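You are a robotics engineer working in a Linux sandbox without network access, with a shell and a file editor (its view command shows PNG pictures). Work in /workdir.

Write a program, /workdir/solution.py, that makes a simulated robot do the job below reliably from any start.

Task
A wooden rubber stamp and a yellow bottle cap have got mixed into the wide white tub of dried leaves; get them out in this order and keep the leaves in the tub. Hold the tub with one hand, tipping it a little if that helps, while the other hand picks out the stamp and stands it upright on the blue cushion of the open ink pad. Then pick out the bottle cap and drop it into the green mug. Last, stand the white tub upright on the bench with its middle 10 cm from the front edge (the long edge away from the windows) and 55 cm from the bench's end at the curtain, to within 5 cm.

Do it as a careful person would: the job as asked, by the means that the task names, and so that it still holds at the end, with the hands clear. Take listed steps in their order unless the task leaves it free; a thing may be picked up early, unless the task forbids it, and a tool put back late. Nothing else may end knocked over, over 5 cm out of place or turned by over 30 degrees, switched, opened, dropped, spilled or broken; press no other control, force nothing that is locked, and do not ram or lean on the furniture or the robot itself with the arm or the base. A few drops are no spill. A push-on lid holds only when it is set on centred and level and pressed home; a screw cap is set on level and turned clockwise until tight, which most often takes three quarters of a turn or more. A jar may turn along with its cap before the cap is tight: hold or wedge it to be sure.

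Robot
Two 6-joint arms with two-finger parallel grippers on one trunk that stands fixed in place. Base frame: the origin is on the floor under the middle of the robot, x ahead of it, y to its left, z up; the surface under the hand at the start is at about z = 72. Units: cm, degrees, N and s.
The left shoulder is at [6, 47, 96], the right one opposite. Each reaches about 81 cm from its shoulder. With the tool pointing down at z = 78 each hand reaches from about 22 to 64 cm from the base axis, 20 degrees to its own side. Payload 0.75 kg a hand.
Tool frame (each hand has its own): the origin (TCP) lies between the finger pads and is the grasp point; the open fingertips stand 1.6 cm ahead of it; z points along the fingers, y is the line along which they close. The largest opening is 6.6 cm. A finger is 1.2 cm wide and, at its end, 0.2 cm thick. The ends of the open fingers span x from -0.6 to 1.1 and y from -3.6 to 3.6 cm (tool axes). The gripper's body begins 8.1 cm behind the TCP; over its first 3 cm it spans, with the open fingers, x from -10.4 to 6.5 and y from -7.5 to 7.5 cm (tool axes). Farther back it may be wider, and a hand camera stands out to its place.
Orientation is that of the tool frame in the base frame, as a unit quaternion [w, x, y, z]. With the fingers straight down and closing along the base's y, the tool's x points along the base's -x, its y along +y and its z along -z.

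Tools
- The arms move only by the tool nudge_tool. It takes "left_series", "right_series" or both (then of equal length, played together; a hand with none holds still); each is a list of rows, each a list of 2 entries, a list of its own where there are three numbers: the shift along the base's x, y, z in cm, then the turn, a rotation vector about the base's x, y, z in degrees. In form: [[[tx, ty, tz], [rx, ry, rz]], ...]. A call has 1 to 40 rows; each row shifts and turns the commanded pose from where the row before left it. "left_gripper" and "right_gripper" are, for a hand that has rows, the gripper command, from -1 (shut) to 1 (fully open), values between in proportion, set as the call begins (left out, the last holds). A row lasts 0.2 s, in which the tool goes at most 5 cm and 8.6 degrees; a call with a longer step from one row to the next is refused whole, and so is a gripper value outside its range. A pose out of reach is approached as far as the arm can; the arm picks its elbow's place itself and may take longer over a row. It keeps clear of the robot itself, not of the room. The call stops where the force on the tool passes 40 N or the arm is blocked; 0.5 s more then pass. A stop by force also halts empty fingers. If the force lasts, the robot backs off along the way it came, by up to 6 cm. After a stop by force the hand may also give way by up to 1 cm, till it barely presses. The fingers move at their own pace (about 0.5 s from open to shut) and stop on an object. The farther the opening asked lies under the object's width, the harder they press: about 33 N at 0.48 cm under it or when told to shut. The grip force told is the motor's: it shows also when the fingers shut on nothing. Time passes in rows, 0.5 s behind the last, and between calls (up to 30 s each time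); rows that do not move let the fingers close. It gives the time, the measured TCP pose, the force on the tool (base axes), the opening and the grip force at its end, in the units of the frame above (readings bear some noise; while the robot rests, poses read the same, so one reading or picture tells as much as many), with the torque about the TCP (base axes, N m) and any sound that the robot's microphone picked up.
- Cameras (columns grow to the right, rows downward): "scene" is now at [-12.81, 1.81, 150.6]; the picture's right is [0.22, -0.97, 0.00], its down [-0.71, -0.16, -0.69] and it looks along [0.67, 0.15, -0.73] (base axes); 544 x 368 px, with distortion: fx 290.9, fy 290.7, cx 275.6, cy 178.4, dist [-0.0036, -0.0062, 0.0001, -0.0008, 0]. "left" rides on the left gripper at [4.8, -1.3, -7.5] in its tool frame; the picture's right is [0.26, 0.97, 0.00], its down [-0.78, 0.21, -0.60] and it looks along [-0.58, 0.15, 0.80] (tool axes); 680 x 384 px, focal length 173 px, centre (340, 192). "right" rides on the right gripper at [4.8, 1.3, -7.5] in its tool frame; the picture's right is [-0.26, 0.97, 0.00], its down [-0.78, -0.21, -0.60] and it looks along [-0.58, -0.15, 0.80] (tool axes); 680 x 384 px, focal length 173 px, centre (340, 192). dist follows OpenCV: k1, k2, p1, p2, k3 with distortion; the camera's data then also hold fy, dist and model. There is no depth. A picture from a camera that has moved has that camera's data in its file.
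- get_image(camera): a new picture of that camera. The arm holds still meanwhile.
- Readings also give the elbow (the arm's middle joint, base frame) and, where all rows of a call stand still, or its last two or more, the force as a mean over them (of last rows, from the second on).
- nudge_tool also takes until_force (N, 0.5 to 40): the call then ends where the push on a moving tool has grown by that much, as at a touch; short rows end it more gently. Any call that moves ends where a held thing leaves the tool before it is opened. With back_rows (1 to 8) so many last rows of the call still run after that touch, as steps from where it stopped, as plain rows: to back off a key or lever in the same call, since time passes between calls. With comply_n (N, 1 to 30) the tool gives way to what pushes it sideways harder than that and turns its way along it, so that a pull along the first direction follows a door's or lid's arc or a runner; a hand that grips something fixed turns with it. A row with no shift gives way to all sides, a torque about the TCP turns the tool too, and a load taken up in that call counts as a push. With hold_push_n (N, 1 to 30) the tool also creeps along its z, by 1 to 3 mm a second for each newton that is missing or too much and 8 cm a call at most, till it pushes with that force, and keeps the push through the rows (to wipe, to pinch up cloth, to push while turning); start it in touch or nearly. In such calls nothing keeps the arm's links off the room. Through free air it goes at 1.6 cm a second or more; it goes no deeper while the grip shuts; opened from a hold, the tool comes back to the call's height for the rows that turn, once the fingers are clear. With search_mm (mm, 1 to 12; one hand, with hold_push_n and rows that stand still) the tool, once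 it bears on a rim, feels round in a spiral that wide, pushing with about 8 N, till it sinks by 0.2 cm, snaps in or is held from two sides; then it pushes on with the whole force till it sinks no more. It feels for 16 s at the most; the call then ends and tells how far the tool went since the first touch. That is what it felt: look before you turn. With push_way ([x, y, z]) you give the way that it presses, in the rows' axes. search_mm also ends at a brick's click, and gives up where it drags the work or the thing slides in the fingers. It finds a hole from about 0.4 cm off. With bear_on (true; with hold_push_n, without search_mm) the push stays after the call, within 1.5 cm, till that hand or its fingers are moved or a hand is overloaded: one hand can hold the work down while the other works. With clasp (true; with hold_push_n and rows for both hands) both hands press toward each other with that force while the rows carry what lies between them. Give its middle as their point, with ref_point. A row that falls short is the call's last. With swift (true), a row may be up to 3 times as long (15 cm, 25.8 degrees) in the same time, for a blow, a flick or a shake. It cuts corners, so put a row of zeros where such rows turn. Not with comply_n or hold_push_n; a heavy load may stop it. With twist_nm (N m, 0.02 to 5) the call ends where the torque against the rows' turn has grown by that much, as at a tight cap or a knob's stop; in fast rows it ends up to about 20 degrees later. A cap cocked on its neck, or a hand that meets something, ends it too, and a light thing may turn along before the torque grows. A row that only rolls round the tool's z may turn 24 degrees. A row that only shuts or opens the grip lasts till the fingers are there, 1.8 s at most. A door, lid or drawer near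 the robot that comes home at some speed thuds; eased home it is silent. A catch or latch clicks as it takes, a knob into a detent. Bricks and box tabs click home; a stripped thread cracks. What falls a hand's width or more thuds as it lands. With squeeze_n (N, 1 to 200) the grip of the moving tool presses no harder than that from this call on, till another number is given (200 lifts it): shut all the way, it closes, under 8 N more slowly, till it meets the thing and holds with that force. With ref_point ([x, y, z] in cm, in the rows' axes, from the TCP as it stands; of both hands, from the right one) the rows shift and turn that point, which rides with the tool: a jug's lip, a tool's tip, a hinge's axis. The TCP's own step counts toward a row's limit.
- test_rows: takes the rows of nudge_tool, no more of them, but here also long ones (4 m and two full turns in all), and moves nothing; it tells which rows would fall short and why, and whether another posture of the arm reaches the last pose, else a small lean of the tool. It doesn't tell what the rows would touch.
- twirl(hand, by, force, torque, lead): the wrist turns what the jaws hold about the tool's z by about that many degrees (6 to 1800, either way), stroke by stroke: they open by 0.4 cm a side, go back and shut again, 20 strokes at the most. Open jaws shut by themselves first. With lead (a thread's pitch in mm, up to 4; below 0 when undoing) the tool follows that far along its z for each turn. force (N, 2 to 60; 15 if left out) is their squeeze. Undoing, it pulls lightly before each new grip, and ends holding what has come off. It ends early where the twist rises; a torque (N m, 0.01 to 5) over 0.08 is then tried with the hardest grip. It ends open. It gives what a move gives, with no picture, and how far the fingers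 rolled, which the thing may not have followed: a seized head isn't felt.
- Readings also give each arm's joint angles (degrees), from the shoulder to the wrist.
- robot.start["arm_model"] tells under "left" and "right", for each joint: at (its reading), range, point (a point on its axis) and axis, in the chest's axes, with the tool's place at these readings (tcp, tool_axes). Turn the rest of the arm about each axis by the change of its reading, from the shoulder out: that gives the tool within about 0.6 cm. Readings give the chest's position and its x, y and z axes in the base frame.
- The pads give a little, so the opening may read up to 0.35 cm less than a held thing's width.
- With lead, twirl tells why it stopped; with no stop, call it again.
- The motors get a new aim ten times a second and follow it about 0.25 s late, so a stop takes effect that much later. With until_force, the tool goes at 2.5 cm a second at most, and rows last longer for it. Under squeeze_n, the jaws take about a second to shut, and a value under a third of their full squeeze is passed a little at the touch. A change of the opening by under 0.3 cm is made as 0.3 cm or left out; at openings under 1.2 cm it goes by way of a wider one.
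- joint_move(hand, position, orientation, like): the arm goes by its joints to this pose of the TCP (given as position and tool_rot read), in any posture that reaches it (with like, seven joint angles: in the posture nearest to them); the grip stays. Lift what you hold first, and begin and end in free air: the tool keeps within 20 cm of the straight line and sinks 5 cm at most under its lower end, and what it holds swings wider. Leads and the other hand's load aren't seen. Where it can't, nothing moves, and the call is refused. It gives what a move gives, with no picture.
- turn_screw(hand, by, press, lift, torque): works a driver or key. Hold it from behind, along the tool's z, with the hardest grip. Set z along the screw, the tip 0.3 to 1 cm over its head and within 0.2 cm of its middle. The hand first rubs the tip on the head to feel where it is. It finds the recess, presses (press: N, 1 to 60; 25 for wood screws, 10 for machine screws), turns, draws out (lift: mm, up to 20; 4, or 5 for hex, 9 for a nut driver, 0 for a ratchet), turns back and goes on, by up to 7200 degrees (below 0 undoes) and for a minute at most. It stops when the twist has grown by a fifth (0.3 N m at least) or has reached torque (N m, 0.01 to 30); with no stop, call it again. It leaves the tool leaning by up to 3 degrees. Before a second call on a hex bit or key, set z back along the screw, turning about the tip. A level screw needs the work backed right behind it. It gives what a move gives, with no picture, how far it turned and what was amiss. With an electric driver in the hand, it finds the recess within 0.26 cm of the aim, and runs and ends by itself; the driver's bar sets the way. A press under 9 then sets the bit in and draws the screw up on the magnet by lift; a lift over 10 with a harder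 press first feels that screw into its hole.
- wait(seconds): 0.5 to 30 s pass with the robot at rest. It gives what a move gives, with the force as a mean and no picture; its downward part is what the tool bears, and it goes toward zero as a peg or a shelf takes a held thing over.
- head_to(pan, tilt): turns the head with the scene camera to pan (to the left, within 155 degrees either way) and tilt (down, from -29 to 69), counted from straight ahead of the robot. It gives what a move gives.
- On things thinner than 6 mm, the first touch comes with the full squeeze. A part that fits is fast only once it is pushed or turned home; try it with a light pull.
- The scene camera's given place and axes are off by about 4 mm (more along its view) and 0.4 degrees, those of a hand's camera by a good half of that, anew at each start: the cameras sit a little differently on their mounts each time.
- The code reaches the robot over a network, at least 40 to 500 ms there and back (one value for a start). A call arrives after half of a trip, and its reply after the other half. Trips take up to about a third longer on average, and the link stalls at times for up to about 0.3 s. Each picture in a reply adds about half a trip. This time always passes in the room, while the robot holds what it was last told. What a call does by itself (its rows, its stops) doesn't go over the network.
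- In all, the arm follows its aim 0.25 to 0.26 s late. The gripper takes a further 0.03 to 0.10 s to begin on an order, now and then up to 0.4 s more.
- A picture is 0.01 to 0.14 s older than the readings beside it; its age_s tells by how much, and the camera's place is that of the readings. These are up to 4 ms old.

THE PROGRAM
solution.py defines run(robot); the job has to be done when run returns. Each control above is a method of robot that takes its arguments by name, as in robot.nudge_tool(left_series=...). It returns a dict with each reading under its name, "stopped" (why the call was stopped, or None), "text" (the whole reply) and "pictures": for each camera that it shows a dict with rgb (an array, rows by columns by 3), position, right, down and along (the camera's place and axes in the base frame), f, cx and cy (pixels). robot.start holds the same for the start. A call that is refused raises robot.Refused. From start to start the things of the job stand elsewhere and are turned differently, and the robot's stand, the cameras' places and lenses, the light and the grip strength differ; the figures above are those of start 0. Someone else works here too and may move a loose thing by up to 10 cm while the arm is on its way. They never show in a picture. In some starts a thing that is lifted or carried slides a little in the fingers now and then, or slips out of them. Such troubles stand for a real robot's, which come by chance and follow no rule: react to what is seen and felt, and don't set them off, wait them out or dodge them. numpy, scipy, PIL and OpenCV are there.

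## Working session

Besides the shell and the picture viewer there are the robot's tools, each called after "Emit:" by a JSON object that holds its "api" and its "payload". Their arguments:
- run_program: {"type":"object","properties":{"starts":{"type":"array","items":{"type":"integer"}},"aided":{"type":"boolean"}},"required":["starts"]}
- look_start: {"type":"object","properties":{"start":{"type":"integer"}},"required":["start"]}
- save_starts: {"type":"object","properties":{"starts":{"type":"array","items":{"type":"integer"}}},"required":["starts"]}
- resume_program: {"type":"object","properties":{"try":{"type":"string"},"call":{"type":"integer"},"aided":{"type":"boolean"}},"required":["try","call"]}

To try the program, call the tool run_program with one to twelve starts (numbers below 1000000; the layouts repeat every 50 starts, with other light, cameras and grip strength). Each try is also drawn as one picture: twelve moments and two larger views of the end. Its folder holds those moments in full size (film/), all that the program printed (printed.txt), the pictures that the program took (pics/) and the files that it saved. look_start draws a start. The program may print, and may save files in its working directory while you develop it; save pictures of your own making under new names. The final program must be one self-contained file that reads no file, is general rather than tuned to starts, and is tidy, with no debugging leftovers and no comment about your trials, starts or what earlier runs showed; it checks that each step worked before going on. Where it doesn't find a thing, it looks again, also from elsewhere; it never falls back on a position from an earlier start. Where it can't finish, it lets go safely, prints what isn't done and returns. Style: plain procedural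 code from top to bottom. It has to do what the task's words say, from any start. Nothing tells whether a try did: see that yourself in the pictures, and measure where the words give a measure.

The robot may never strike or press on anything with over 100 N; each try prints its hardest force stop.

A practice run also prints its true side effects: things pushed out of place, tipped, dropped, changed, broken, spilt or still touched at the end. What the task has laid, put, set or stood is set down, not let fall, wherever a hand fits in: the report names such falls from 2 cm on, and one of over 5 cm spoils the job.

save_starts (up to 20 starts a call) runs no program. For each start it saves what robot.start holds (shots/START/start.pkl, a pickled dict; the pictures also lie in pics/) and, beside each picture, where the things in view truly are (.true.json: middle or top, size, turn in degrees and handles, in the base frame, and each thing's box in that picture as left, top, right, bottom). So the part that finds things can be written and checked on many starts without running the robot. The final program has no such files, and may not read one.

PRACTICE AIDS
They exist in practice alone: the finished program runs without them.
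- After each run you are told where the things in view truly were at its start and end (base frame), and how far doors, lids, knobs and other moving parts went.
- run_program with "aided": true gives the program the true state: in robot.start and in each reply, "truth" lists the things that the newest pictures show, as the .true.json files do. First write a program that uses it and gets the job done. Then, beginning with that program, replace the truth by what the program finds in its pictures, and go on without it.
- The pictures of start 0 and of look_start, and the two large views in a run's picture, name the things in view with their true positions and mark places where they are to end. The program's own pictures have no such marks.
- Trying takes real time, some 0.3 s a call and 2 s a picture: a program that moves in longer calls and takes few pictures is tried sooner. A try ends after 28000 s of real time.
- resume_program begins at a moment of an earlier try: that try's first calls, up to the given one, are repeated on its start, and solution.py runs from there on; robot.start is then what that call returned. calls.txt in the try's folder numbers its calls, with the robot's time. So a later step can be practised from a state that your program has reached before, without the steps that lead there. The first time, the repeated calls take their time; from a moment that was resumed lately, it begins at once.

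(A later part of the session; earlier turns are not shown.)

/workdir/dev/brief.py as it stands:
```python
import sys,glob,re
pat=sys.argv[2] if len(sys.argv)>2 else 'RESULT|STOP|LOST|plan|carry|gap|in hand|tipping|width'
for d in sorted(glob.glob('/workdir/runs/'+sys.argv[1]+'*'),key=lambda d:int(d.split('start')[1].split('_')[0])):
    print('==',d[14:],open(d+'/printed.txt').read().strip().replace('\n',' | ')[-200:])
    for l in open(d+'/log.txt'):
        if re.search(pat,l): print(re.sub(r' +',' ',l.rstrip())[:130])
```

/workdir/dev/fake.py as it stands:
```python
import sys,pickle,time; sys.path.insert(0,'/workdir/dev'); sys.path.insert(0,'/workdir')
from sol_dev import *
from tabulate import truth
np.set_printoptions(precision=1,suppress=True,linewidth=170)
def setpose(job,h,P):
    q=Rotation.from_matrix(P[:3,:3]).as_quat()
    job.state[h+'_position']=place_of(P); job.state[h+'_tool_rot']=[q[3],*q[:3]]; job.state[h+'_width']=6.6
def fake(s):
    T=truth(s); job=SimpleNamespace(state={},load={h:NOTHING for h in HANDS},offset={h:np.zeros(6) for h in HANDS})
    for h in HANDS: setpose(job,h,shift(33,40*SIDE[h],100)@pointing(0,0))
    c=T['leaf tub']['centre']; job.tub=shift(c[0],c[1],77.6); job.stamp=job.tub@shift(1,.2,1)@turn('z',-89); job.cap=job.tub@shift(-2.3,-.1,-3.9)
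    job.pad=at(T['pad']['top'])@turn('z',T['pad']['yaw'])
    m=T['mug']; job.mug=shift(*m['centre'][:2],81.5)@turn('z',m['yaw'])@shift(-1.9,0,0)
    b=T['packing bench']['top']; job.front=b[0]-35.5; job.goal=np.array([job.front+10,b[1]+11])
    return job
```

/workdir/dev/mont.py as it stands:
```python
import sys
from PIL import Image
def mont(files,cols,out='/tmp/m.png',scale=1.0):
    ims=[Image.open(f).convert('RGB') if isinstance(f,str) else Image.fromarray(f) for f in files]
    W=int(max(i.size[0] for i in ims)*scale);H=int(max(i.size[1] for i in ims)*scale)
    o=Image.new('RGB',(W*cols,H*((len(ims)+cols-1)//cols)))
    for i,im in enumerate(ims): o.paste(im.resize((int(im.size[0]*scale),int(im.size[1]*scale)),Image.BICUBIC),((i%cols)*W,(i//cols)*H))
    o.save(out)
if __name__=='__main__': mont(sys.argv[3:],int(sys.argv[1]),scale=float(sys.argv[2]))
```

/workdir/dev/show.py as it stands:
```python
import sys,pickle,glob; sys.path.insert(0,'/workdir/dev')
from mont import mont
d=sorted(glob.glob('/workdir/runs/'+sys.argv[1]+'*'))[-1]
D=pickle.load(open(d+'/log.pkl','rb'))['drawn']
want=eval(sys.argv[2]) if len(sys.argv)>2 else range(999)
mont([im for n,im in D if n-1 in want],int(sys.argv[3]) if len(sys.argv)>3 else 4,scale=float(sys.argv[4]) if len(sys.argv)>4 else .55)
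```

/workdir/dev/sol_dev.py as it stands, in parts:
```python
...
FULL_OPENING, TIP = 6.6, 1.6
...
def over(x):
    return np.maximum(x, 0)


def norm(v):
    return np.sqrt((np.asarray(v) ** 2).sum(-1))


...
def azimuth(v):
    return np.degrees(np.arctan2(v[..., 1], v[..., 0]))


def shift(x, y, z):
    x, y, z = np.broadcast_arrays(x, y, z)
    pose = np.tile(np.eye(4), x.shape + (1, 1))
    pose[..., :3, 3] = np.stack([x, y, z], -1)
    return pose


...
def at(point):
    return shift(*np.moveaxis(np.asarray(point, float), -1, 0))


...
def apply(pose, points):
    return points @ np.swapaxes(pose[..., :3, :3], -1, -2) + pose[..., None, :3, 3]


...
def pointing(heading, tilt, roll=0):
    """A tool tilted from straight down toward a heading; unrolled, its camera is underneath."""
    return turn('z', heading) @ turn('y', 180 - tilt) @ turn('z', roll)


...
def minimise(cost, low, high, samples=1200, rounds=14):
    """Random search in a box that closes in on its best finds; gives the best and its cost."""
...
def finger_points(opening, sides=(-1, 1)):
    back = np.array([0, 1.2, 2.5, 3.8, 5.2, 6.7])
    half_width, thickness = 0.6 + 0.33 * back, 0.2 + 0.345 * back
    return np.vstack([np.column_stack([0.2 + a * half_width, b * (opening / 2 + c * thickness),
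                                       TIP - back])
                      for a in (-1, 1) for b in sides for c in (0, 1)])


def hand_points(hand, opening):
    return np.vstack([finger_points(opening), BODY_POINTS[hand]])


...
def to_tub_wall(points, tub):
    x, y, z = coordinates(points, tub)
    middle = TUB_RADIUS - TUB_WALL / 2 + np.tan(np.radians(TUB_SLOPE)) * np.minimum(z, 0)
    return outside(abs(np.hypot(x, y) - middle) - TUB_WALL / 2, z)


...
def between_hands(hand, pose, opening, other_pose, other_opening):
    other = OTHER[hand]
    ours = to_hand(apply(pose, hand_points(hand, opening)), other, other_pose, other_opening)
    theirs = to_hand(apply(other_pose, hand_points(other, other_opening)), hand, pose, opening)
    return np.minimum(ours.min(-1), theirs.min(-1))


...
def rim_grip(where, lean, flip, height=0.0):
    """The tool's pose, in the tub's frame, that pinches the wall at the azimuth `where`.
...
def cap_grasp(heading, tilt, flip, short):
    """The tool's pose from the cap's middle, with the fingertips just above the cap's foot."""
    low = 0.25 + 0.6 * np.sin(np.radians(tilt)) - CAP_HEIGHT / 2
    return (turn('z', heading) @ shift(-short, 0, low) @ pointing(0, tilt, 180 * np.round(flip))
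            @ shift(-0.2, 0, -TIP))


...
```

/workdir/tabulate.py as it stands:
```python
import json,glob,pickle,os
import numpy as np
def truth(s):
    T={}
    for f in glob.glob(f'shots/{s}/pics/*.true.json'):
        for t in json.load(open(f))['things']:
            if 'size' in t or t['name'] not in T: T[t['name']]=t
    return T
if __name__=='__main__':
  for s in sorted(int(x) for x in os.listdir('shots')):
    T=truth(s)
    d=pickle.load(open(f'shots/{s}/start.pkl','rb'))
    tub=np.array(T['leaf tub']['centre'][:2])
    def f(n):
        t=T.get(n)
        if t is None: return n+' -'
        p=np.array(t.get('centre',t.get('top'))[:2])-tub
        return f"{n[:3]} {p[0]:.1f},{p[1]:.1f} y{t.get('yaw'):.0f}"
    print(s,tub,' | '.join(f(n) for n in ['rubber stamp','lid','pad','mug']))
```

View /tmp/m.png

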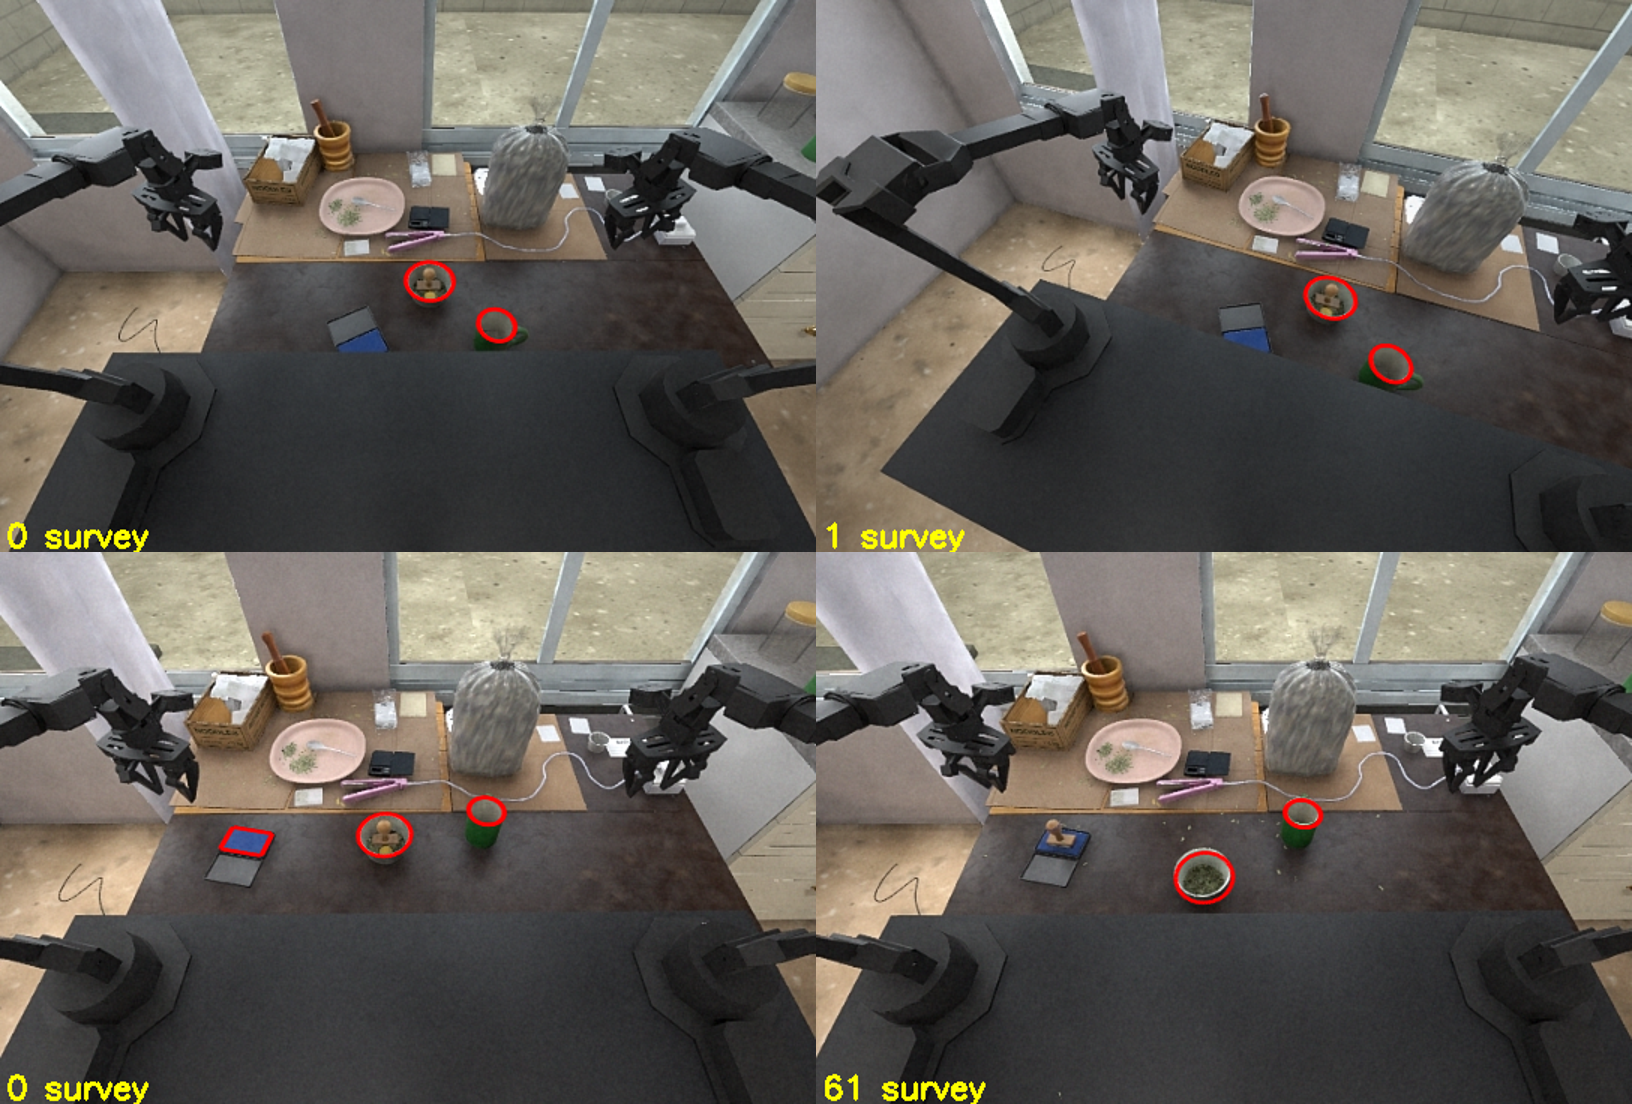

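```bash
cd /workdir; grep -h "survey mug\|see.*pad\|learn left\|bend" runs/022_start12/log.txt | cut -c1-130 | sed -n 1,60p; grep -n "see.*pad" runs/022_start14/log.txt | cut -c1-100;  python dev/brief.py 022_start1[4567] "RESULT|STOP|LOST|plan cap|carry|gap|patches" | cut -c1-75 | tail -n +8
```

```text
  8.5 survey mug [48.6 -14.2 81.5] share 1.00
 17.3       learn left err [0.53 -0.49 -0.31 2.41 2.60] offs [1.29 0.71 -0.86 -2.87 -1.10 -1.86]
 20.1       learn left err [-0.02 0.13 -0.02 0.40 -0.86] offs [1.40 0.82 -1.12 -3.12 -0.43 -0.28]
 30.6 survey mug [48.6 -14.2 81.5] share 0.99
 35.0       learn left err [-0.45 -0.30 0.14 0.49 0.09] offs [1.27 0.76 -1.23 -3.54 -0.15 0.18]
 39.1       learn left err [0.13 0.14 0.12 0.17 -0.11] offs [1.35 0.65 -1.24 -3.52 -0.04 -0.03]
 65.4 survey mug [48.5 -14.2 81.5] share 1.00
 72.9       learn left err [0.42 -0.39 -0.12 -0.62 -0.69] offs [1.27 1.04 -1.74 -3.28 0.02 1.21]
 84.4 survey mug [48.5 -14.2 81.5] share 1.00
109.1       learn left err [0.09 -0.82 0.36 0.22 0.08] offs [1.06 0.91 -2.04 -3.76 -0.09 0.12]
113.8       learn left err [0.05 0.09 0.01 0.02 -0.33] offs [1.08 0.87 -2.02 -3.64 -0.08 -0.10]
134.0    bend left [5.80 -3.99 -1.60 -1.77 -1.31 0.69] 0.02
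137.7    see left pad pic 18 [-1.64 -0.28 -1.61] share 0.72
137.7       learn left err [1.64 0.28 1.61 2.16 7.84] offs [1.16 0.46 -3.00 -3.62 2.39 0.47]
164.4    see left pad pic 21 [1.79 -0.73 0.69] share 0.58
164.4       learn left err [-1.79 0.73 -0.69 -0.10 0.83] offs [1.14 0.81 -2.07 -3.85 2.38 0.46]
197.5 survey mug [48.5 -14.2 81.5] share 1.00
205.3       learn left err [0.87 -0.11 -0.46 -0.14 1.02] offs [1.70 1.27 -2.20 -3.95 1.33 0.19]
209.1       learn left err [-0.05 0.12 0.06 -0.14 0.37] offs [1.74 1.15 -2.12 -3.97 1.25 -0.33]
239.9 survey mug [48.5 -14.2 81.5] share 1.00
252.7 survey mug [48.5 -14.2 81.5] share 1.00
258.7       learn left err [-1.97 2.35 -0.35 -1.11 1.00] offs [1.70 1.83 -2.11 -3.36 1.70 -1.99]
268.6 survey mug [48.4 -20.9 81.5] share 0.35
279.3 survey mug [48.5 -14.2 81.5] share 1.00
288.1       learn left err [-0.37 0.71 -0.31 1.63 -2.67] offs [1.79 1.19 -1.17 -4.05 1.17 -0.37]
292.2       learn left err [0.07 -0.13 0.21 1.81 -1.62] offs [1.99 0.71 -1.06 -4.77 0.59 0.95]
308.1    bend right [-8.20 -8.85 -0.13 -2.58 6.13 2.07] 0.08
322.2    bend right [1.36 -1.63 -2.08 1.42 0.32 1.07] 0.01
363.2 survey mug [50.2 -11.1 81.5] share 1.00
366.1 survey mug [50.2 -11.1 81.5] share 1.00
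395.5 survey mug [50.2 -11.1 81.5] share 1.00
397.5 survey mug [50.2 -11.1 81.5] share 1.00
401.2    see left pad pic 56 [-0.03 -0.50 -0.05] share 0.72
401.2       learn left err [0.03 0.50 0.05 0.80 1.50] offs [2.04 0.66 -1.04 -4.86 0.61 0.99]
48: 81.9    see left pad pic 11 [-0.81 -0.41 -0.62] share 0.71
62:106.9    see left pad pic 14 [0.82 -0.41 0.19] share 0.76
193:301.3    see left pad pic 42 [-0.11 -0.20 0.21] share 0.76
220.1 replan cap 0.61 [-4.26 21.5 0.91 -0.07 -33.1 -6.04 0.29 0.00 0.00 0.0
228.7 gap 0.64 off [0.28 -0.08 0.10]
255.8 RESULT cap in mug 0.69
260.9 RESULT tub [11.7 -9.72] goal [27.6 4.93]
260.9 carry hand=right grip=[26.4 0.04 0.80] end=[27.6 4.93] yaw=0.14 bow=-
297.6 RESULT tub [0.08 0.09] goal [27.6 4.93]
301.3 RESULT stamp [-1.40 0.66 6.20] 1.36 0.00
== 022_start15 Done: the stamp is on the cushion, the cap in the mug and th
 17.1 RESULT stamp [-19.2 22.1 5.20] -49.0 0.00
 17.1 carry hand=left grip=[177.2 2.13 0.87] end=[36.6 -2.14] yaw=-0.09 bow
 57.8 RESULT stamp [-15.2 36.3 5.20] -19.2 0.00
 98.2 gap 1.28 off [0.09 -0.03 0.08]
146.6 RESULT stamp [-0.32 0.67 6.20] 0.91 0.00
161.8 plan cap True 9.98 [-40.0 20.5 0.59 -0.02 -17.4 51.4 0.26 0.00 0.00 0
161.8 carry hand=right grip=[-57.4 1.37 0.59] end=[36.2 -2.06] yaw=-106.1 b
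206.7 plan cap True 1.92 [0.34 19.6 0.65 -0.18 50.9 43.9 0.60 0.00 0.00 0.0
241.3 replan cap 2.40 [29.8 26.1 0.57 0.06 124.1 2.92 0.77 0.00 0.00 0.00]
250.9 gap 0.21 off [1.30 -0.23 -0.68]
267.5 plan cap True 0.83 [3.55 22.2 0.61 0.12 -12.2 -55.9 0.28 0.00 0.00 0.
303.8 replan cap 3.20 [73.9 19.4 0.92 0.23 -176.1 5.61 0.21 0.00 0.00 0.00]
312.1 gap 1.93 off [1.01 -0.65 -1.00]
329.1 plan cap True 2.55 [66.6 17.3 0.68 0.03 53.8 -48.6 0.06 0.00 0.00 0.0
369.3 replan cap 2.93 [-15.9 15.2 1.00 -0.32 59.8 -8.50 0.67 0.00 0.00 0.00
377.3 gap 0.13 off [0.39 -0.05 -0.20]
399.8 RESULT cap in mug 0.64
409.5 RESULT tub [-2.87 -12.8] goal [37.2 5.80]
409.5 carry hand=left grip=[-155.6 -0.02 0.51] end=[37.2 5.80] yaw=0.27 bow
452.2 RESULT tub [0.04 0.15] goal [37.2 5.80]
456.4 RESULT stamp [-0.42 0.63 6.20] 2.32 0.00
== 022_start16 Done: the stamp is on the cushion, the cap in the mug and th
 18.8 RESULT stamp [-20.6 13.0 5.20] -47.7 0.00
 18.8 carry hand=right grip=[-117.0 -0.47 0.84] end=[32.8 3.10] yaw=-0.06 b
 69.4 RESULT stamp [-7.41 15.5 5.20] -38.9 0.00
109.2 gap 1.49 off [0.03 -0.07 0.14]
150.9 RESULT stamp [-0.25 0.35 6.20] -0.21 0.00
166.3 plan cap True 19.6 [-19.5 0.00 0.63 0.17 15.5 45.5 0.70 0.00 0.00 0.0
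166.3 carry hand=left grip=[-132.2 7.98 0.65] end=[39.9 0.14] yaw=-144.1 bo
229.1 plan cap True 2.23 [-1.39 23.5 0.90 0.22 -12.9 -49.8 0.43 0.00 0.00 0
229.1 carry hand=left grip=[-48.8 -0.05 0.18] end=[40.5 -0.79] yaw=-60.8 bo
277.5 plan cap True 1.67 [8.31 24.3 0.93 -0.10 1.96 -40.7 0.06 0.00 0.00 0.
277.5 carry hand=left grip=[-39.7 -0.17 0.88] end=[40.6 -0.94] yaw=19.1 bow
326.2 plan cap True 0.83 [2.78 22.9 0.91 0.11 -11.4 -54.8 0.01 0.00 0.00 0.
361.3 replan cap 1.11 [-8.40 23.6 0.67 -0.21 -63.7 0.27 0.23 0.00 0.00 0.00
366.6 gap 0.94 off [0.15 0.06 -0.17]
389.9 RESULT cap in mug 0.39
399.4 RESULT tub [7.12 3.88] goal [33.7 -4.70]
399.4 carry hand=right grip=[44.8 -0.07 0.79] end=[33.7 -4.70] yaw=-0.10 bo
431.4 RESULT tub [-0.13 -0.02] goal [33.7 -4.70]
434.8 RESULT stamp [-0.20 0.37 6.20] 1.61 0.00
== 022_start17 Done: the stamp is on the cushion, the cap in the mug and th
 18.6 RESULT stamp [-9.48 -20.5 5.20] 58.5 0.00
 59.6 gap 1.10 off [0.10 0.02 0.20]
104.1 RESULT stamp [-0.85 -0.22 6.20] 0.30 0.00
121.5 plan cap True 8.50 [-40.0 22.6 0.96 -0.14 -16.2 52.6 0.64 0.00 0.00 0
121.5 carry hand=right grip=[-63.4 0.42 0.58] end=[37.2 -4.03] yaw=-70.7 bo
164.9 plan cap True 0.79 [-0.01 20.7 0.76 -0.10 -13.6 -57.5 0.46 0.00 0.00 
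211.6 plan cap True 15.2 [-32.4 1.57 0.97 -0.05 -45.0 54.3 0.49 0.00 0.00 0
211.6 carry hand=right grip=[-127.8 -0.18 0.23] end=[35.1 -0.47] yaw=104.5 
266.5 plan cap True 0.86 [0.04 20.6 0.85 -0.11 -9.94 -47.9 0.41 0.00 0.00 0
299.0 replan cap 1.46 [-13.5 14.8 0.75 -0.19 148.5 6.93 0.17 0.00 0.00 0.00
306.8 gap 0.43 off [0.23 0.02 0.08]
331.6 RESULT cap in mug 0.82
340.4 RESULT tub [7.13 3.58] goal [28.1 -4.47]
340.4 carry hand=left grip=[51.3 0.06 0.16] end=[28.1 -4.47] yaw=0.03 bow=-
373.4 RESULT tub [-0.14 0.02] goal [28.1 -4.47]
376.9 RESULT stamp [-0.86 -0.29 6.20] -0.40 0.00
```

```bash
cd /workdir; awk '$1>245 && $1<365' runs/022_start12/log.txt | grep -v "move \|fingers\|learn" | cut -c1-120; echo;  awk '$1>165 && $1<212' runs/022_start17/log.txt | grep -v "move \|fingers\|learn" | cut -c1-120; python dev/show.py 022_start12 "[17,18,19,20,21,31,32,33,41,42,43,44,45,46,47,48]" 4 0.7
```

```text
252.7 survey tub [33.9 -7.71 77.6] share 1.00
252.7 survey mug [48.5 -14.2 81.5] share 1.00
252.7 survey pad [35.7 21.9 73.4] share 0.69
258.7    see left tub pic 31 [1.97 -2.35 0.35] share 0.49
268.6    see right tub pic 32 [-2.29 2.08 -0.10] share 0.86
268.6 survey tub [33.9 -7.71 77.6] share 1.00
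268.6 survey mug [48.4 -20.9 81.5] share 0.35
268.6 survey pad [35.7 21.9 73.4] share 0.69
271.3    see right tub pic 34 [0.09 0.06 0.09] share 1.00
271.3    cap [34.2 -6.47 73.1] from tub [-0.16 1.61] share 0.89 score 313.7
271.3 plan cap True 0.42 [0.21 22.2 0.79 0.02 -13.6 -54.9 0.44 0.00 0.00 0.00]
279.3 survey tub [33.0 -7.57 79.1] share 1.00
279.3 survey mug [48.5 -14.2 81.5] share 1.00
279.3 survey pad [35.7 21.9 73.4] share 0.68
288.1    see left tub pic 36 [0.37 -0.71 0.31] share 0.68
292.2    see left tub pic 37 [-0.07 0.13 -0.21] share 0.58
296.8    pinch [-191.8 -54.9 0.44] off [-0.13 -0.28 0.06]
308.1    see right tub pic 39 [0.25 -1.12 -0.04] share 0.64
308.1    refit cap [-0.10 -0.04 -0.02] share 0.86
308.1 replan cap 0.91 [-0.01 23.6 0.68 0.10 88.4 -6.18 0.92 0.00 0.00 0.00]
308.1    bend right [-8.20 -8.85 -0.13 -2.58 6.13 2.07] 0.08
312.2    see right tub pic 40 [-0.17 -0.00 -0.03] share 0.56
312.2    refit cap [0.08 0.01 -0.01] share 0.83
317.7    gap 0.52 off [0.85 0.00 -0.38]
322.2    bend right [1.36 -1.63 -2.08 1.42 0.32 1.07] 0.01
325.7    see right mug pic 43 [-0.61 -0.43 -0.26] share 0.89
331.3    see right mug pic 44 [1.54 2.43 0.07] share 0.71
335.1    see right mug pic 45 [-0.13 -0.16 -0.14] share 0.82
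337.9    see right mug pic 46 [0.85 0.99 0.22] share 0.72
354.1    see right mug pic 47 [-0.38 -0.40 -0.01] share 0.93
354.1 RESULT cap in mug 0.82
363.2 survey tub [34.3 -8.17 77.6] share 1.00
363.2 survey mug [50.2 -11.1 81.5] share 1.00
363.2 survey pad [35.7 21.9 73.4] share 0.68
363.2 RESULT tub [-0.30 -8.89] goal [34.5 -0.07]
363.2 carry hand=right grip=[-4.90 -0.02 0.64] end=[34.5 -0.07] yaw=0.13 bow=0.02 price=0.00

173.3 survey tub [36.9 -3.82 77.6] share 1.00
173.3 survey mug [40.9 -26.9 81.5] share 1.00
173.3 survey pad [39.3 18.8 73.4] share 0.82
180.8    see left tub pic 24 [-0.29 0.78 -0.06] share 0.60
184.1    see left tub pic 25 [0.04 -0.21 0.11] share 0.57
186.0    pinch [93.4 -57.5 0.46] off [-0.03 0.08 -0.04]
200.9    see right tub pic 27 [0.36 -1.68 0.09] share 0.61
200.9    refit cap [-0.92 -2.50 0.04] share 0.98
211.6    see right tub pic 28 [-0.01 0.03 0.01] share 0.97
211.6    cap [37.4 -6.83 73.1] from tub [0.18 -1.69] share 0.99 score 400.6
211.6 plan cap True 15.2 [-32.4 1.57 0.97 -0.05 -45.0 54.3 0.49 0.00 0.00 0.00]
211.6 plan moved cap 0.73 [1.63 22.4 0.89 0.05 -12.5 -56.5 0.34 -2.20 4.68 104.5]
211.6 carry hand=right grip=[-127.8 -0.18 0.23] end=[35.1 -0.47] yaw=104.5 bow=-0.01 price=0.00
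```

View /tmp/m.png

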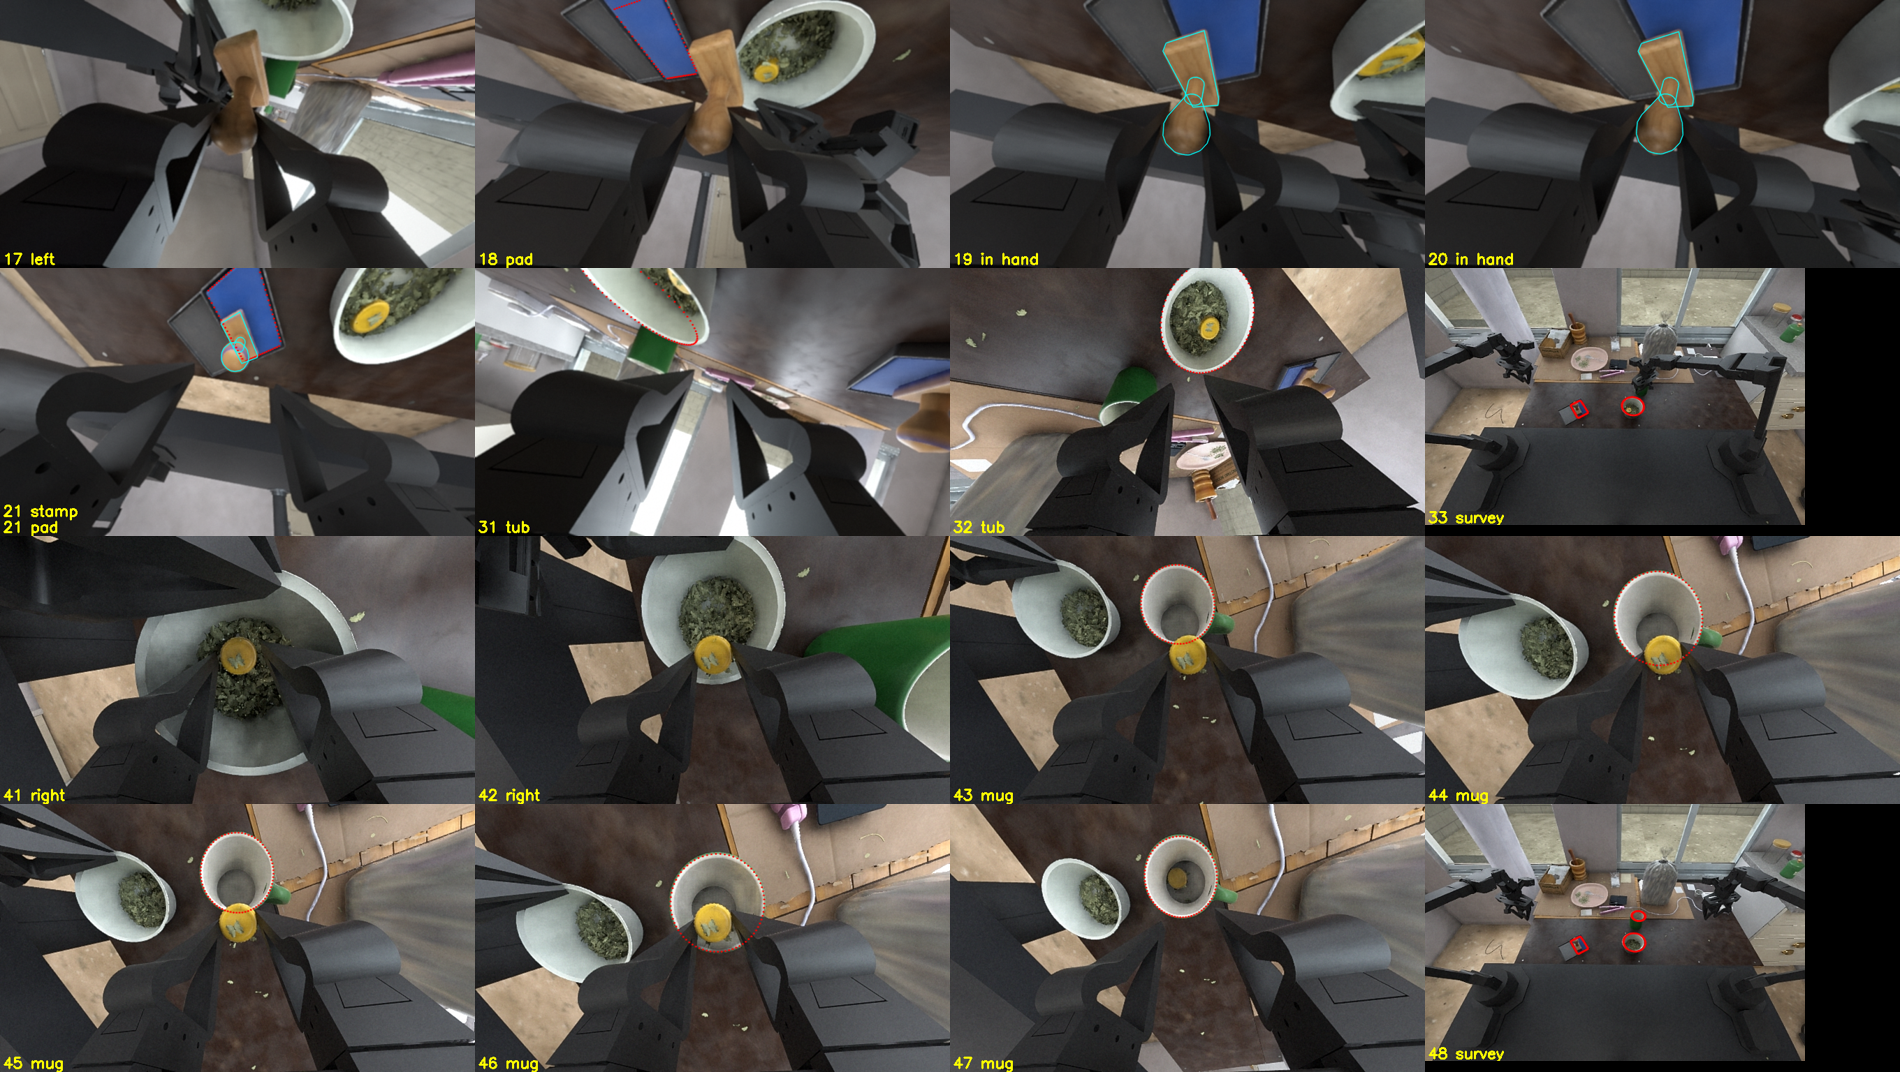

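```bash
cd /workdir; python - <<'EOF'
import sys,pickle,re; sys.path.insert(0,'dev')
from mont import mont
ims=[]
for s in (11,15,12,13):
    d='runs/022_start%d'%s
    L=open(d+'/log.txt').read().split('\n'); D=dict(pickle.load(open(d+'/log.pkl','rb'))['drawn'])
    for i,l in enumerate(L):
        if ' gap ' in l and any('refit cap' in x for x in L[i-6:i]):
            j=max(k for k in range(i) if ' pic ' in L[k]); n=int(re.search(r'pic (\d+)',L[j]).group(1))
            print(s,n,l); 
            for x in L[j:i]: 
                if 'move' in x: print('      ',x)
            ims+=[D[n+1][20:290,170:510],D[n+2][20:290,170:510]]
mont(ims,4,scale=1.3)
EOF
```

```text
11 28 217.2    gap 1.01 off [0.88 0.66 -0.92]
       214.7    move right 0 left [0.59 0.29 1.38] [1.56 -0.65 -0.87]
       215.9    move right 1 left [0.63 0.45 1.24] [1.49 -0.84 -0.41]
       217.2    move right 2 left [0.60 0.49 1.21] [1.26 -0.78 -0.38]
11 43 325.5    gap 0.70 off [0.16 0.12 -0.05]
       324.4    move right 0 left [0.18 -0.00 0.19] [0.15 -0.40 0.08]
       325.5    move right 1 left [0.18 -0.03 0.10] [-0.01 -0.06 -0.32]
15 35 250.9    gap 0.21 off [1.30 -0.23 -0.68]
       248.1    move right 0 left [-0.21 0.89 1.50] [1.66 -1.13 0.74]
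       249.5    move right 1 left [-0.12 1.03 1.36] [1.65 -1.36 1.02]
       250.9    move right 2 left [-0.18 0.88 1.18] [1.05 -1.67 2.10]
15 43 312.1    gap 1.93 off [1.01 -0.65 -1.00]
       309.4    move right 0 left [0.24 1.20 1.47] [2.14 -1.44 1.61]
       310.8    move right 1 left [0.25 1.12 1.42] [2.16 -1.60 1.33]
       312.1    move right 2 left [0.09 0.90 1.28] [1.27 -1.08 1.11]
15 53 377.3    gap 0.13 off [0.39 -0.05 -0.20]
       375.3    move right 0 left [0.31 0.19 0.34] [0.49 -0.42 -0.24]
       376.3    move right 1 left [0.29 0.20 0.30] [0.59 -0.29 -0.21]
       377.3    move right 2 left [0.27 0.19 0.29] [0.69 -0.28 -0.09]
12 40 317.7    gap 0.52 off [0.85 0.00 -0.38]
       314.9    move right 0 left [-0.05 0.73 0.86] [1.35 -0.41 0.13]
       316.3    move right 1 left [-0.04 0.76 0.77] [1.33 -0.83 0.15]
       317.7    move right 2 left [-0.10 0.61 0.69] [0.66 -0.86 0.64]
13 28 223.5    gap 0.31 off [0.48 0.22 -0.29]
       221.1    move right 0 left [0.36 0.16 0.67] [0.72 -0.58 -0.79]
       222.4    move right 1 left [0.40 0.34 0.54] [1.04 -0.85 -0.25]
       223.5    move right 2 left [0.27 0.30 0.44] [0.95 -0.61 -0.12]
```

View /tmp/m.png

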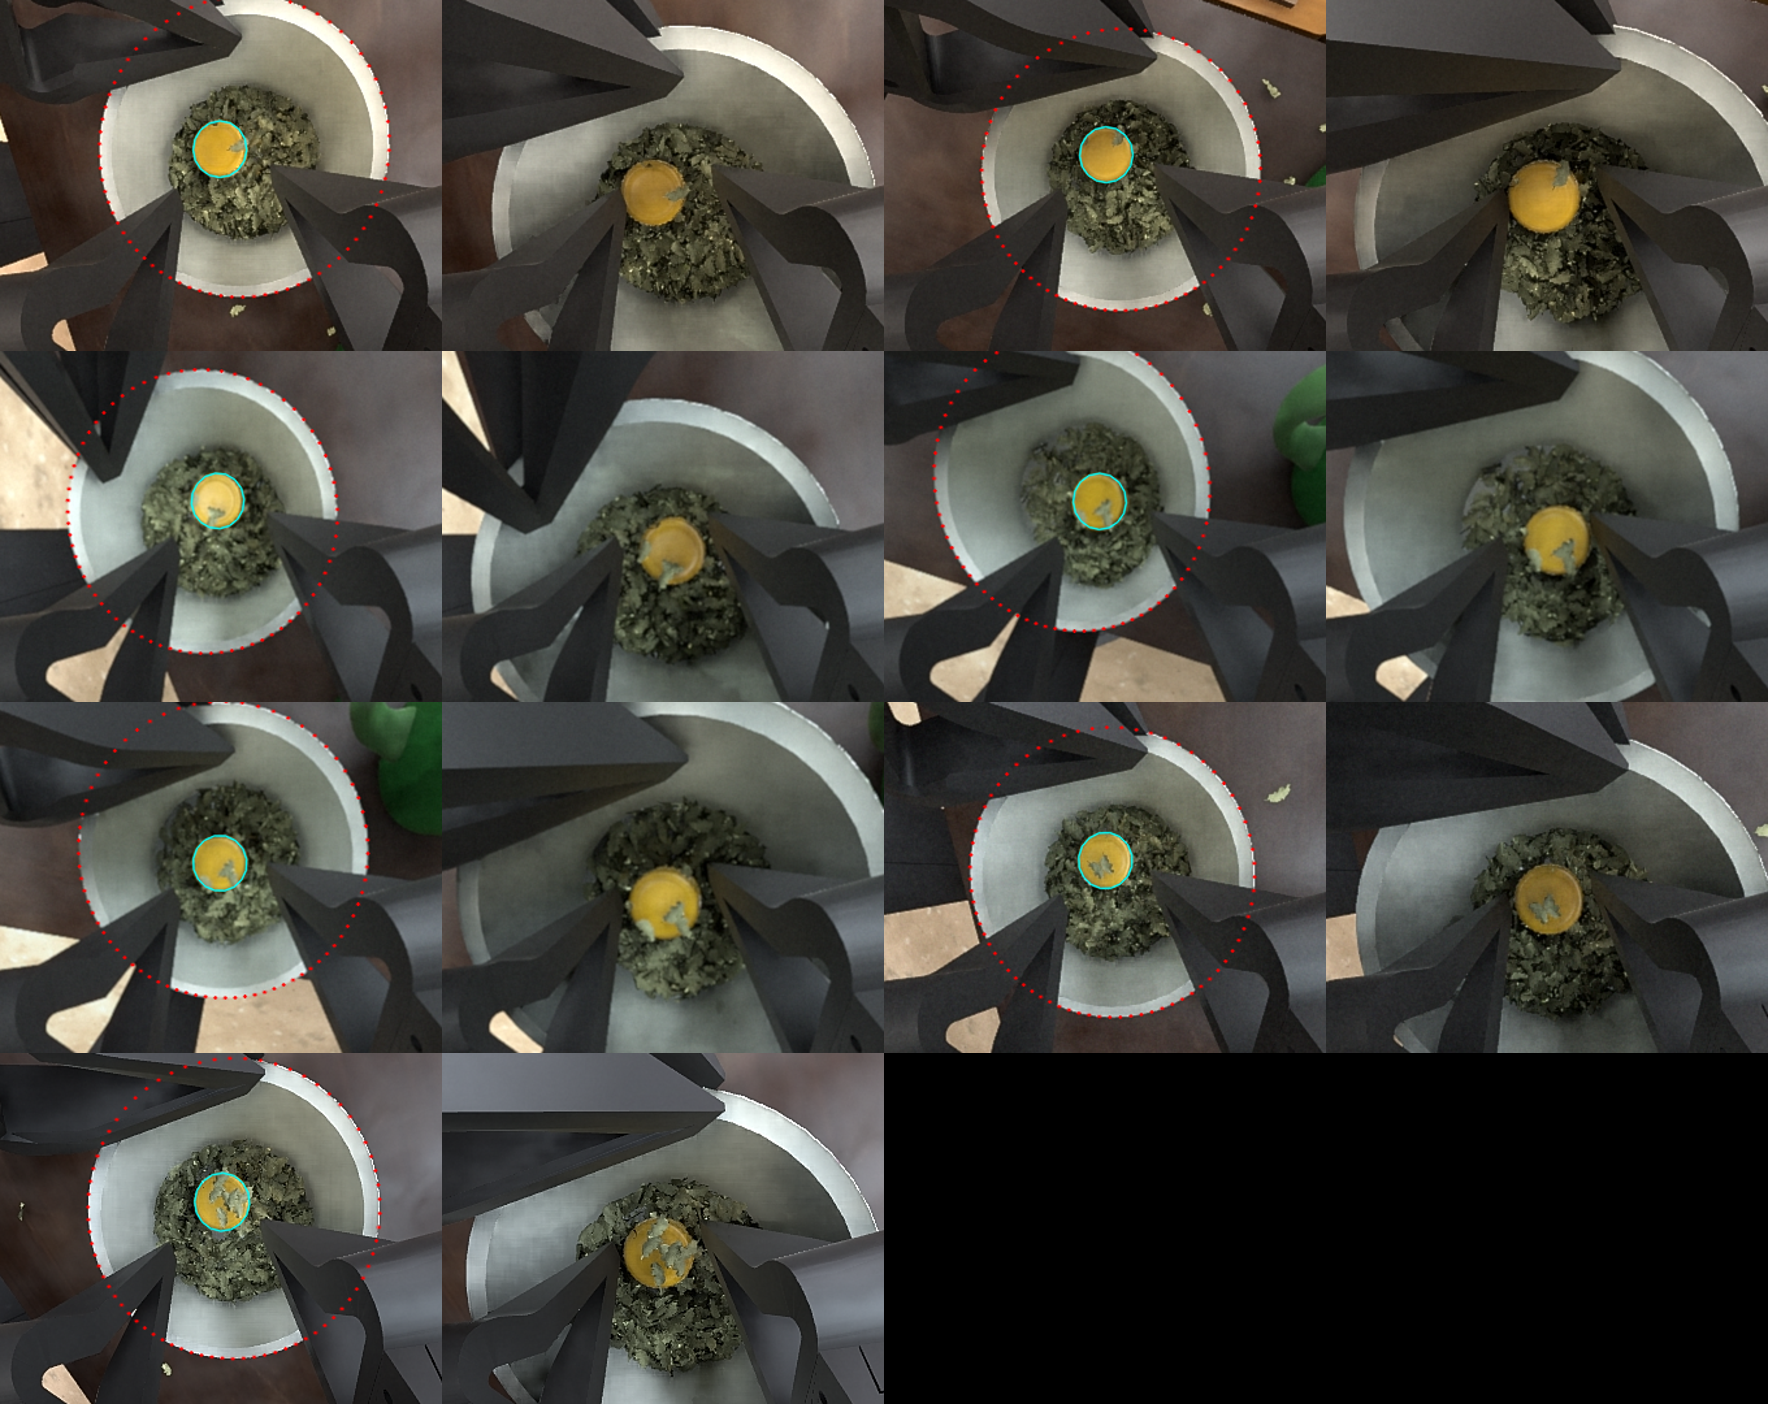

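```bash
cd /workdir; cat > dev/t11.py <<'EOF'
import sys,pickle,glob,re; sys.path.insert(0,'/workdir/dev')
from sol_dev import *
np.set_printoptions(precision=2,suppress=True,linewidth=170)
def vec(l,k=0): return np.array([float(a) for a in re.findall(r'\[(.*?)\]',l)[k].split()])
def dense(opening):
    back=np.linspace(0,9,46); hw=np.minimum(0.6+0.33*back,2.8); th=np.minimum(0.2+0.345*back,2.7)
    return np.vstack([np.column_stack([0.2+a*hw,b*(opening/2+c*th),TIP-back]) for a in (-1,1) for b in (-1,1) for c in (0,1)])
for d in sorted(glob.glob('/workdir/runs/022_start*')):
    for l in open(d+'/log.txt'):
        if ' cap [' in l and 'from tub' in l: rel=vec(l,1); name='cap'
        if 'refit stamp' in l: name='stamp'
        if 'refit cap' in l: rel=rel+vec(l)[:2]
        if 'replan cap' in l: b=vec(l); side=azimuth(rel); price=l.split()[3]
        if 'move right' in l: left=vec(l); rot=vec(l,1)
        if ' gap ' in l and name=='cap':
            tub=shift(0,0,77.6); P=shift(*rel,73.05)@cap_grasp(side+b[0],*b[1:4]); Q=at(left)@P
            F=dense(4.2); g=to_tub_wall(apply(P,F),tub); g2=to_tub_wall(apply(Q,F),tub)
            print(d[-2:],price,'r %.1f head %.0f tilt %.0f'%(norm(rel),b[0],b[1]),'coarse %.2f'%to_tub_wall(apply(P,finger_points(4.2)),tub).min(),'dense %.2f'%g.min(),F[g.argmin()],'reached %.2f'%g2.min(),'up',left[2],'hands',l.split()[2])
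EOF
python dev/t11.py; sed -n 1,60p dev/hand.py
```

```text
11 2.19 r 1.5 head -32 tilt 26 coarse -0.00 dense -0.20 [-1.98 -3.96 -3.2 ] reached 0.51 up 1.21 hands 1.01
11 1.63 r 1.8 head -10 tilt 22 coarse 0.31 dense -0.04 [-2.38 -4.37 -4.4 ] reached 0.16 up 0.1 hands 0.70
12 0.91 r 1.6 head -0 tilt 24 coarse 0.23 dense -0.18 [-2.38  4.37 -4.4 ] reached 0.45 up 0.69 hands 0.52
13 1.19 r 1.5 head -5 tilt 21 coarse 0.37 dense -0.00 [-2.38 -4.37 -4.4 ] reached 0.43 up 0.44 hands 0.31
14 0.61 r 1.7 head -4 tilt 22 coarse 0.45 dense 0.07 [-2.45 -4.44 -4.6 ] reached 0.10 up 0.01 hands 0.64
15 2.40 r 1.7 head 30 tilt 26 coarse -0.01 dense -0.21 [-1.85  3.82 -2.8 ] reached 0.21 up 1.18 hands 0.21
15 3.20 r 1.1 head 74 tilt 19 coarse -0.07 dense -0.21 [-1.39  3.33 -1.4 ] reached 0.20 up 1.28 hands 1.93
15 2.93 r 0.5 head -16 tilt 15 coarse 0.20 dense 0.04 [-2.25 -4.23 -4.  ] reached 0.31 up 0.29 hands 0.13
16 1.11 r 1.7 head -8 tilt 24 coarse 0.28 dense -0.10 [-2.38 -4.37 -4.4 ] reached 0.03 up 0.22 hands 0.94
17 1.46 r 0.8 head -14 tilt 15 coarse 0.34 dense 0.18 [-2.31 -4.3  -4.2 ] reached 0.26 up -0.01 hands 0.43
import numpy as np
def finger_pts(w,s):
    out=[]
    for z,x0,x1,y0,y1 in ((1.6,-0.35,0.85,0,0.2),(-5.1,-2.6,3.0,0.3,2.5),(-8.1,-1.9,2.3,0.5,2.7)):
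        out.append([[x0,s*(w/2+y0),z],[x1,s*(w/2+y0),z],[x1,s*(w/2+y1),z],[x0,s*(w/2+y1),z]])
    return np.array(out)
```

```bash
cd /workdir; cat > dev/t12.py <<'EOF'
from fake import *
def dense(opening):
    back=np.arange(0,8,0.3); hw=np.minimum(0.6+0.33*back,2.8); th=np.minimum(0.2+0.345*back,2.7)
    return np.vstack([np.column_stack([0.2+a*hw,b*(opening/2+th),TIP-back]) for a in (-1,1) for b in (-1,1)])
tub=shift(0,0,77.6)
job=fake(0); job.front=job.pad=job.mug=job.stamp=None
for r in (0.01,1.0,1.6,2.3):
  for lim in (58,68):
    def parts(heading,tilt,roll,flip,where,lean,hf):
        low=0.4+0.6*np.sin(np.radians(tilt))+2*abs(np.sin(np.radians(tilt))*np.sin(np.radians(roll)))
        P=shift(r,0,72.4+low)@pointing(heading,tilt,roll+180*np.round(flip))@shift(-.2,0,-TIP)
        H=tub@rim_grip(where,lean,hf)
        f=to_tub_wall(apply(P,dense(4.0)),tub).min(-1)
        g=between_hands('right',P,4.0,H,0.9)
        b=apply(H,hand_points('left',2.8))[...,2].min(-1)-72
        return f,g,b
    def cost(*v):
        f,g,b=parts(*v); return -np.minimum(2.5*f,g)+over(1.5-b)
    out=[]
    for w0 in (-135,-45,45,135):
        best,price=minimise(cost,(-180,0,-20,0,w0-45,25,0),(180,35,20,1,w0+45,lim,1),4000,18)
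        out.append((price,best,np.ravel(parts(*best[:,None]))))
    out.sort(key=lambda o:o[0])
    for o in out[:2]: print(r,lim,o[1],np.array2string(o[2],precision=2))
EOF
python dev/t12.py
```

```text
0.01 58 [-125.8   11.3    0.2    0.8  -69.1   46.8    0.2] [0.18 0.45 2.45]
0.01 58 [ 179.7   11.2    0.     1.  -123.4   46.7    0.4] [0.18 0.45 2.45]
0.01 68 [-99.6  11.3   0.2   0.7 -43.   47.8   0.3] [0.18 0.45 2.22]
0.01 68 [ 147.7   11.3   -0.1    1.  -155.4   47.5    0.7] [0.18 0.45 3.89]
1.0 58 [-166.9    2.7    9.9    0.9 -124.3   39.2    0. ] [0.23 0.59 3.67]
1.0 58 [-40.1  17.   20.    0.7  -4.5  49.3   0.9] [0.2  0.5  3.93]
1.0 68 [-180.     2.7    0.     0.8 -127.6   39.4    0.1] [0.24 0.59 3.68]
1.0 68 [-39.4  17.1  19.3   0.5  -3.4  49.4   0.2] [0.2  0.5  1.87]
1.6 58 [   9.     2.6   12.4    0.4 -129.7   44.4    0. ] [0.21 0.52 2.98]
1.6 58 [ 23.4  21.2 -20.    0.9  90.1  51.1   0.3] [0.2  0.49 1.5 ]
1.6 68 [ 22.6  21.1 -19.9   0.6  85.   51.1   0.3] [0.21 0.53 1.5 ]
1.6 68 [  -6.8    2.6   -9.2    0.2 -124.7   39.7    0.3] [0.2  0.5  3.68]
2.3 58 [ 15.3  25.1 -19.3   0.9  77.9  50.7   0.1] [0.25 0.62 1.59]
2.3 58 [  -9.4    8.8  -16.8    0.3 -118.4   46.5    0.3] [0.19 0.47 2.51]
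2.3 68 [ 15.3  25.1 -19.3   0.7  78.1  50.6   0.4] [0.25 0.63 1.6 ]
2.3 68 [ -11.1    8.9  -19.4    0.3 -117.4   46.4    0.3] [0.19 0.48 2.53]
```

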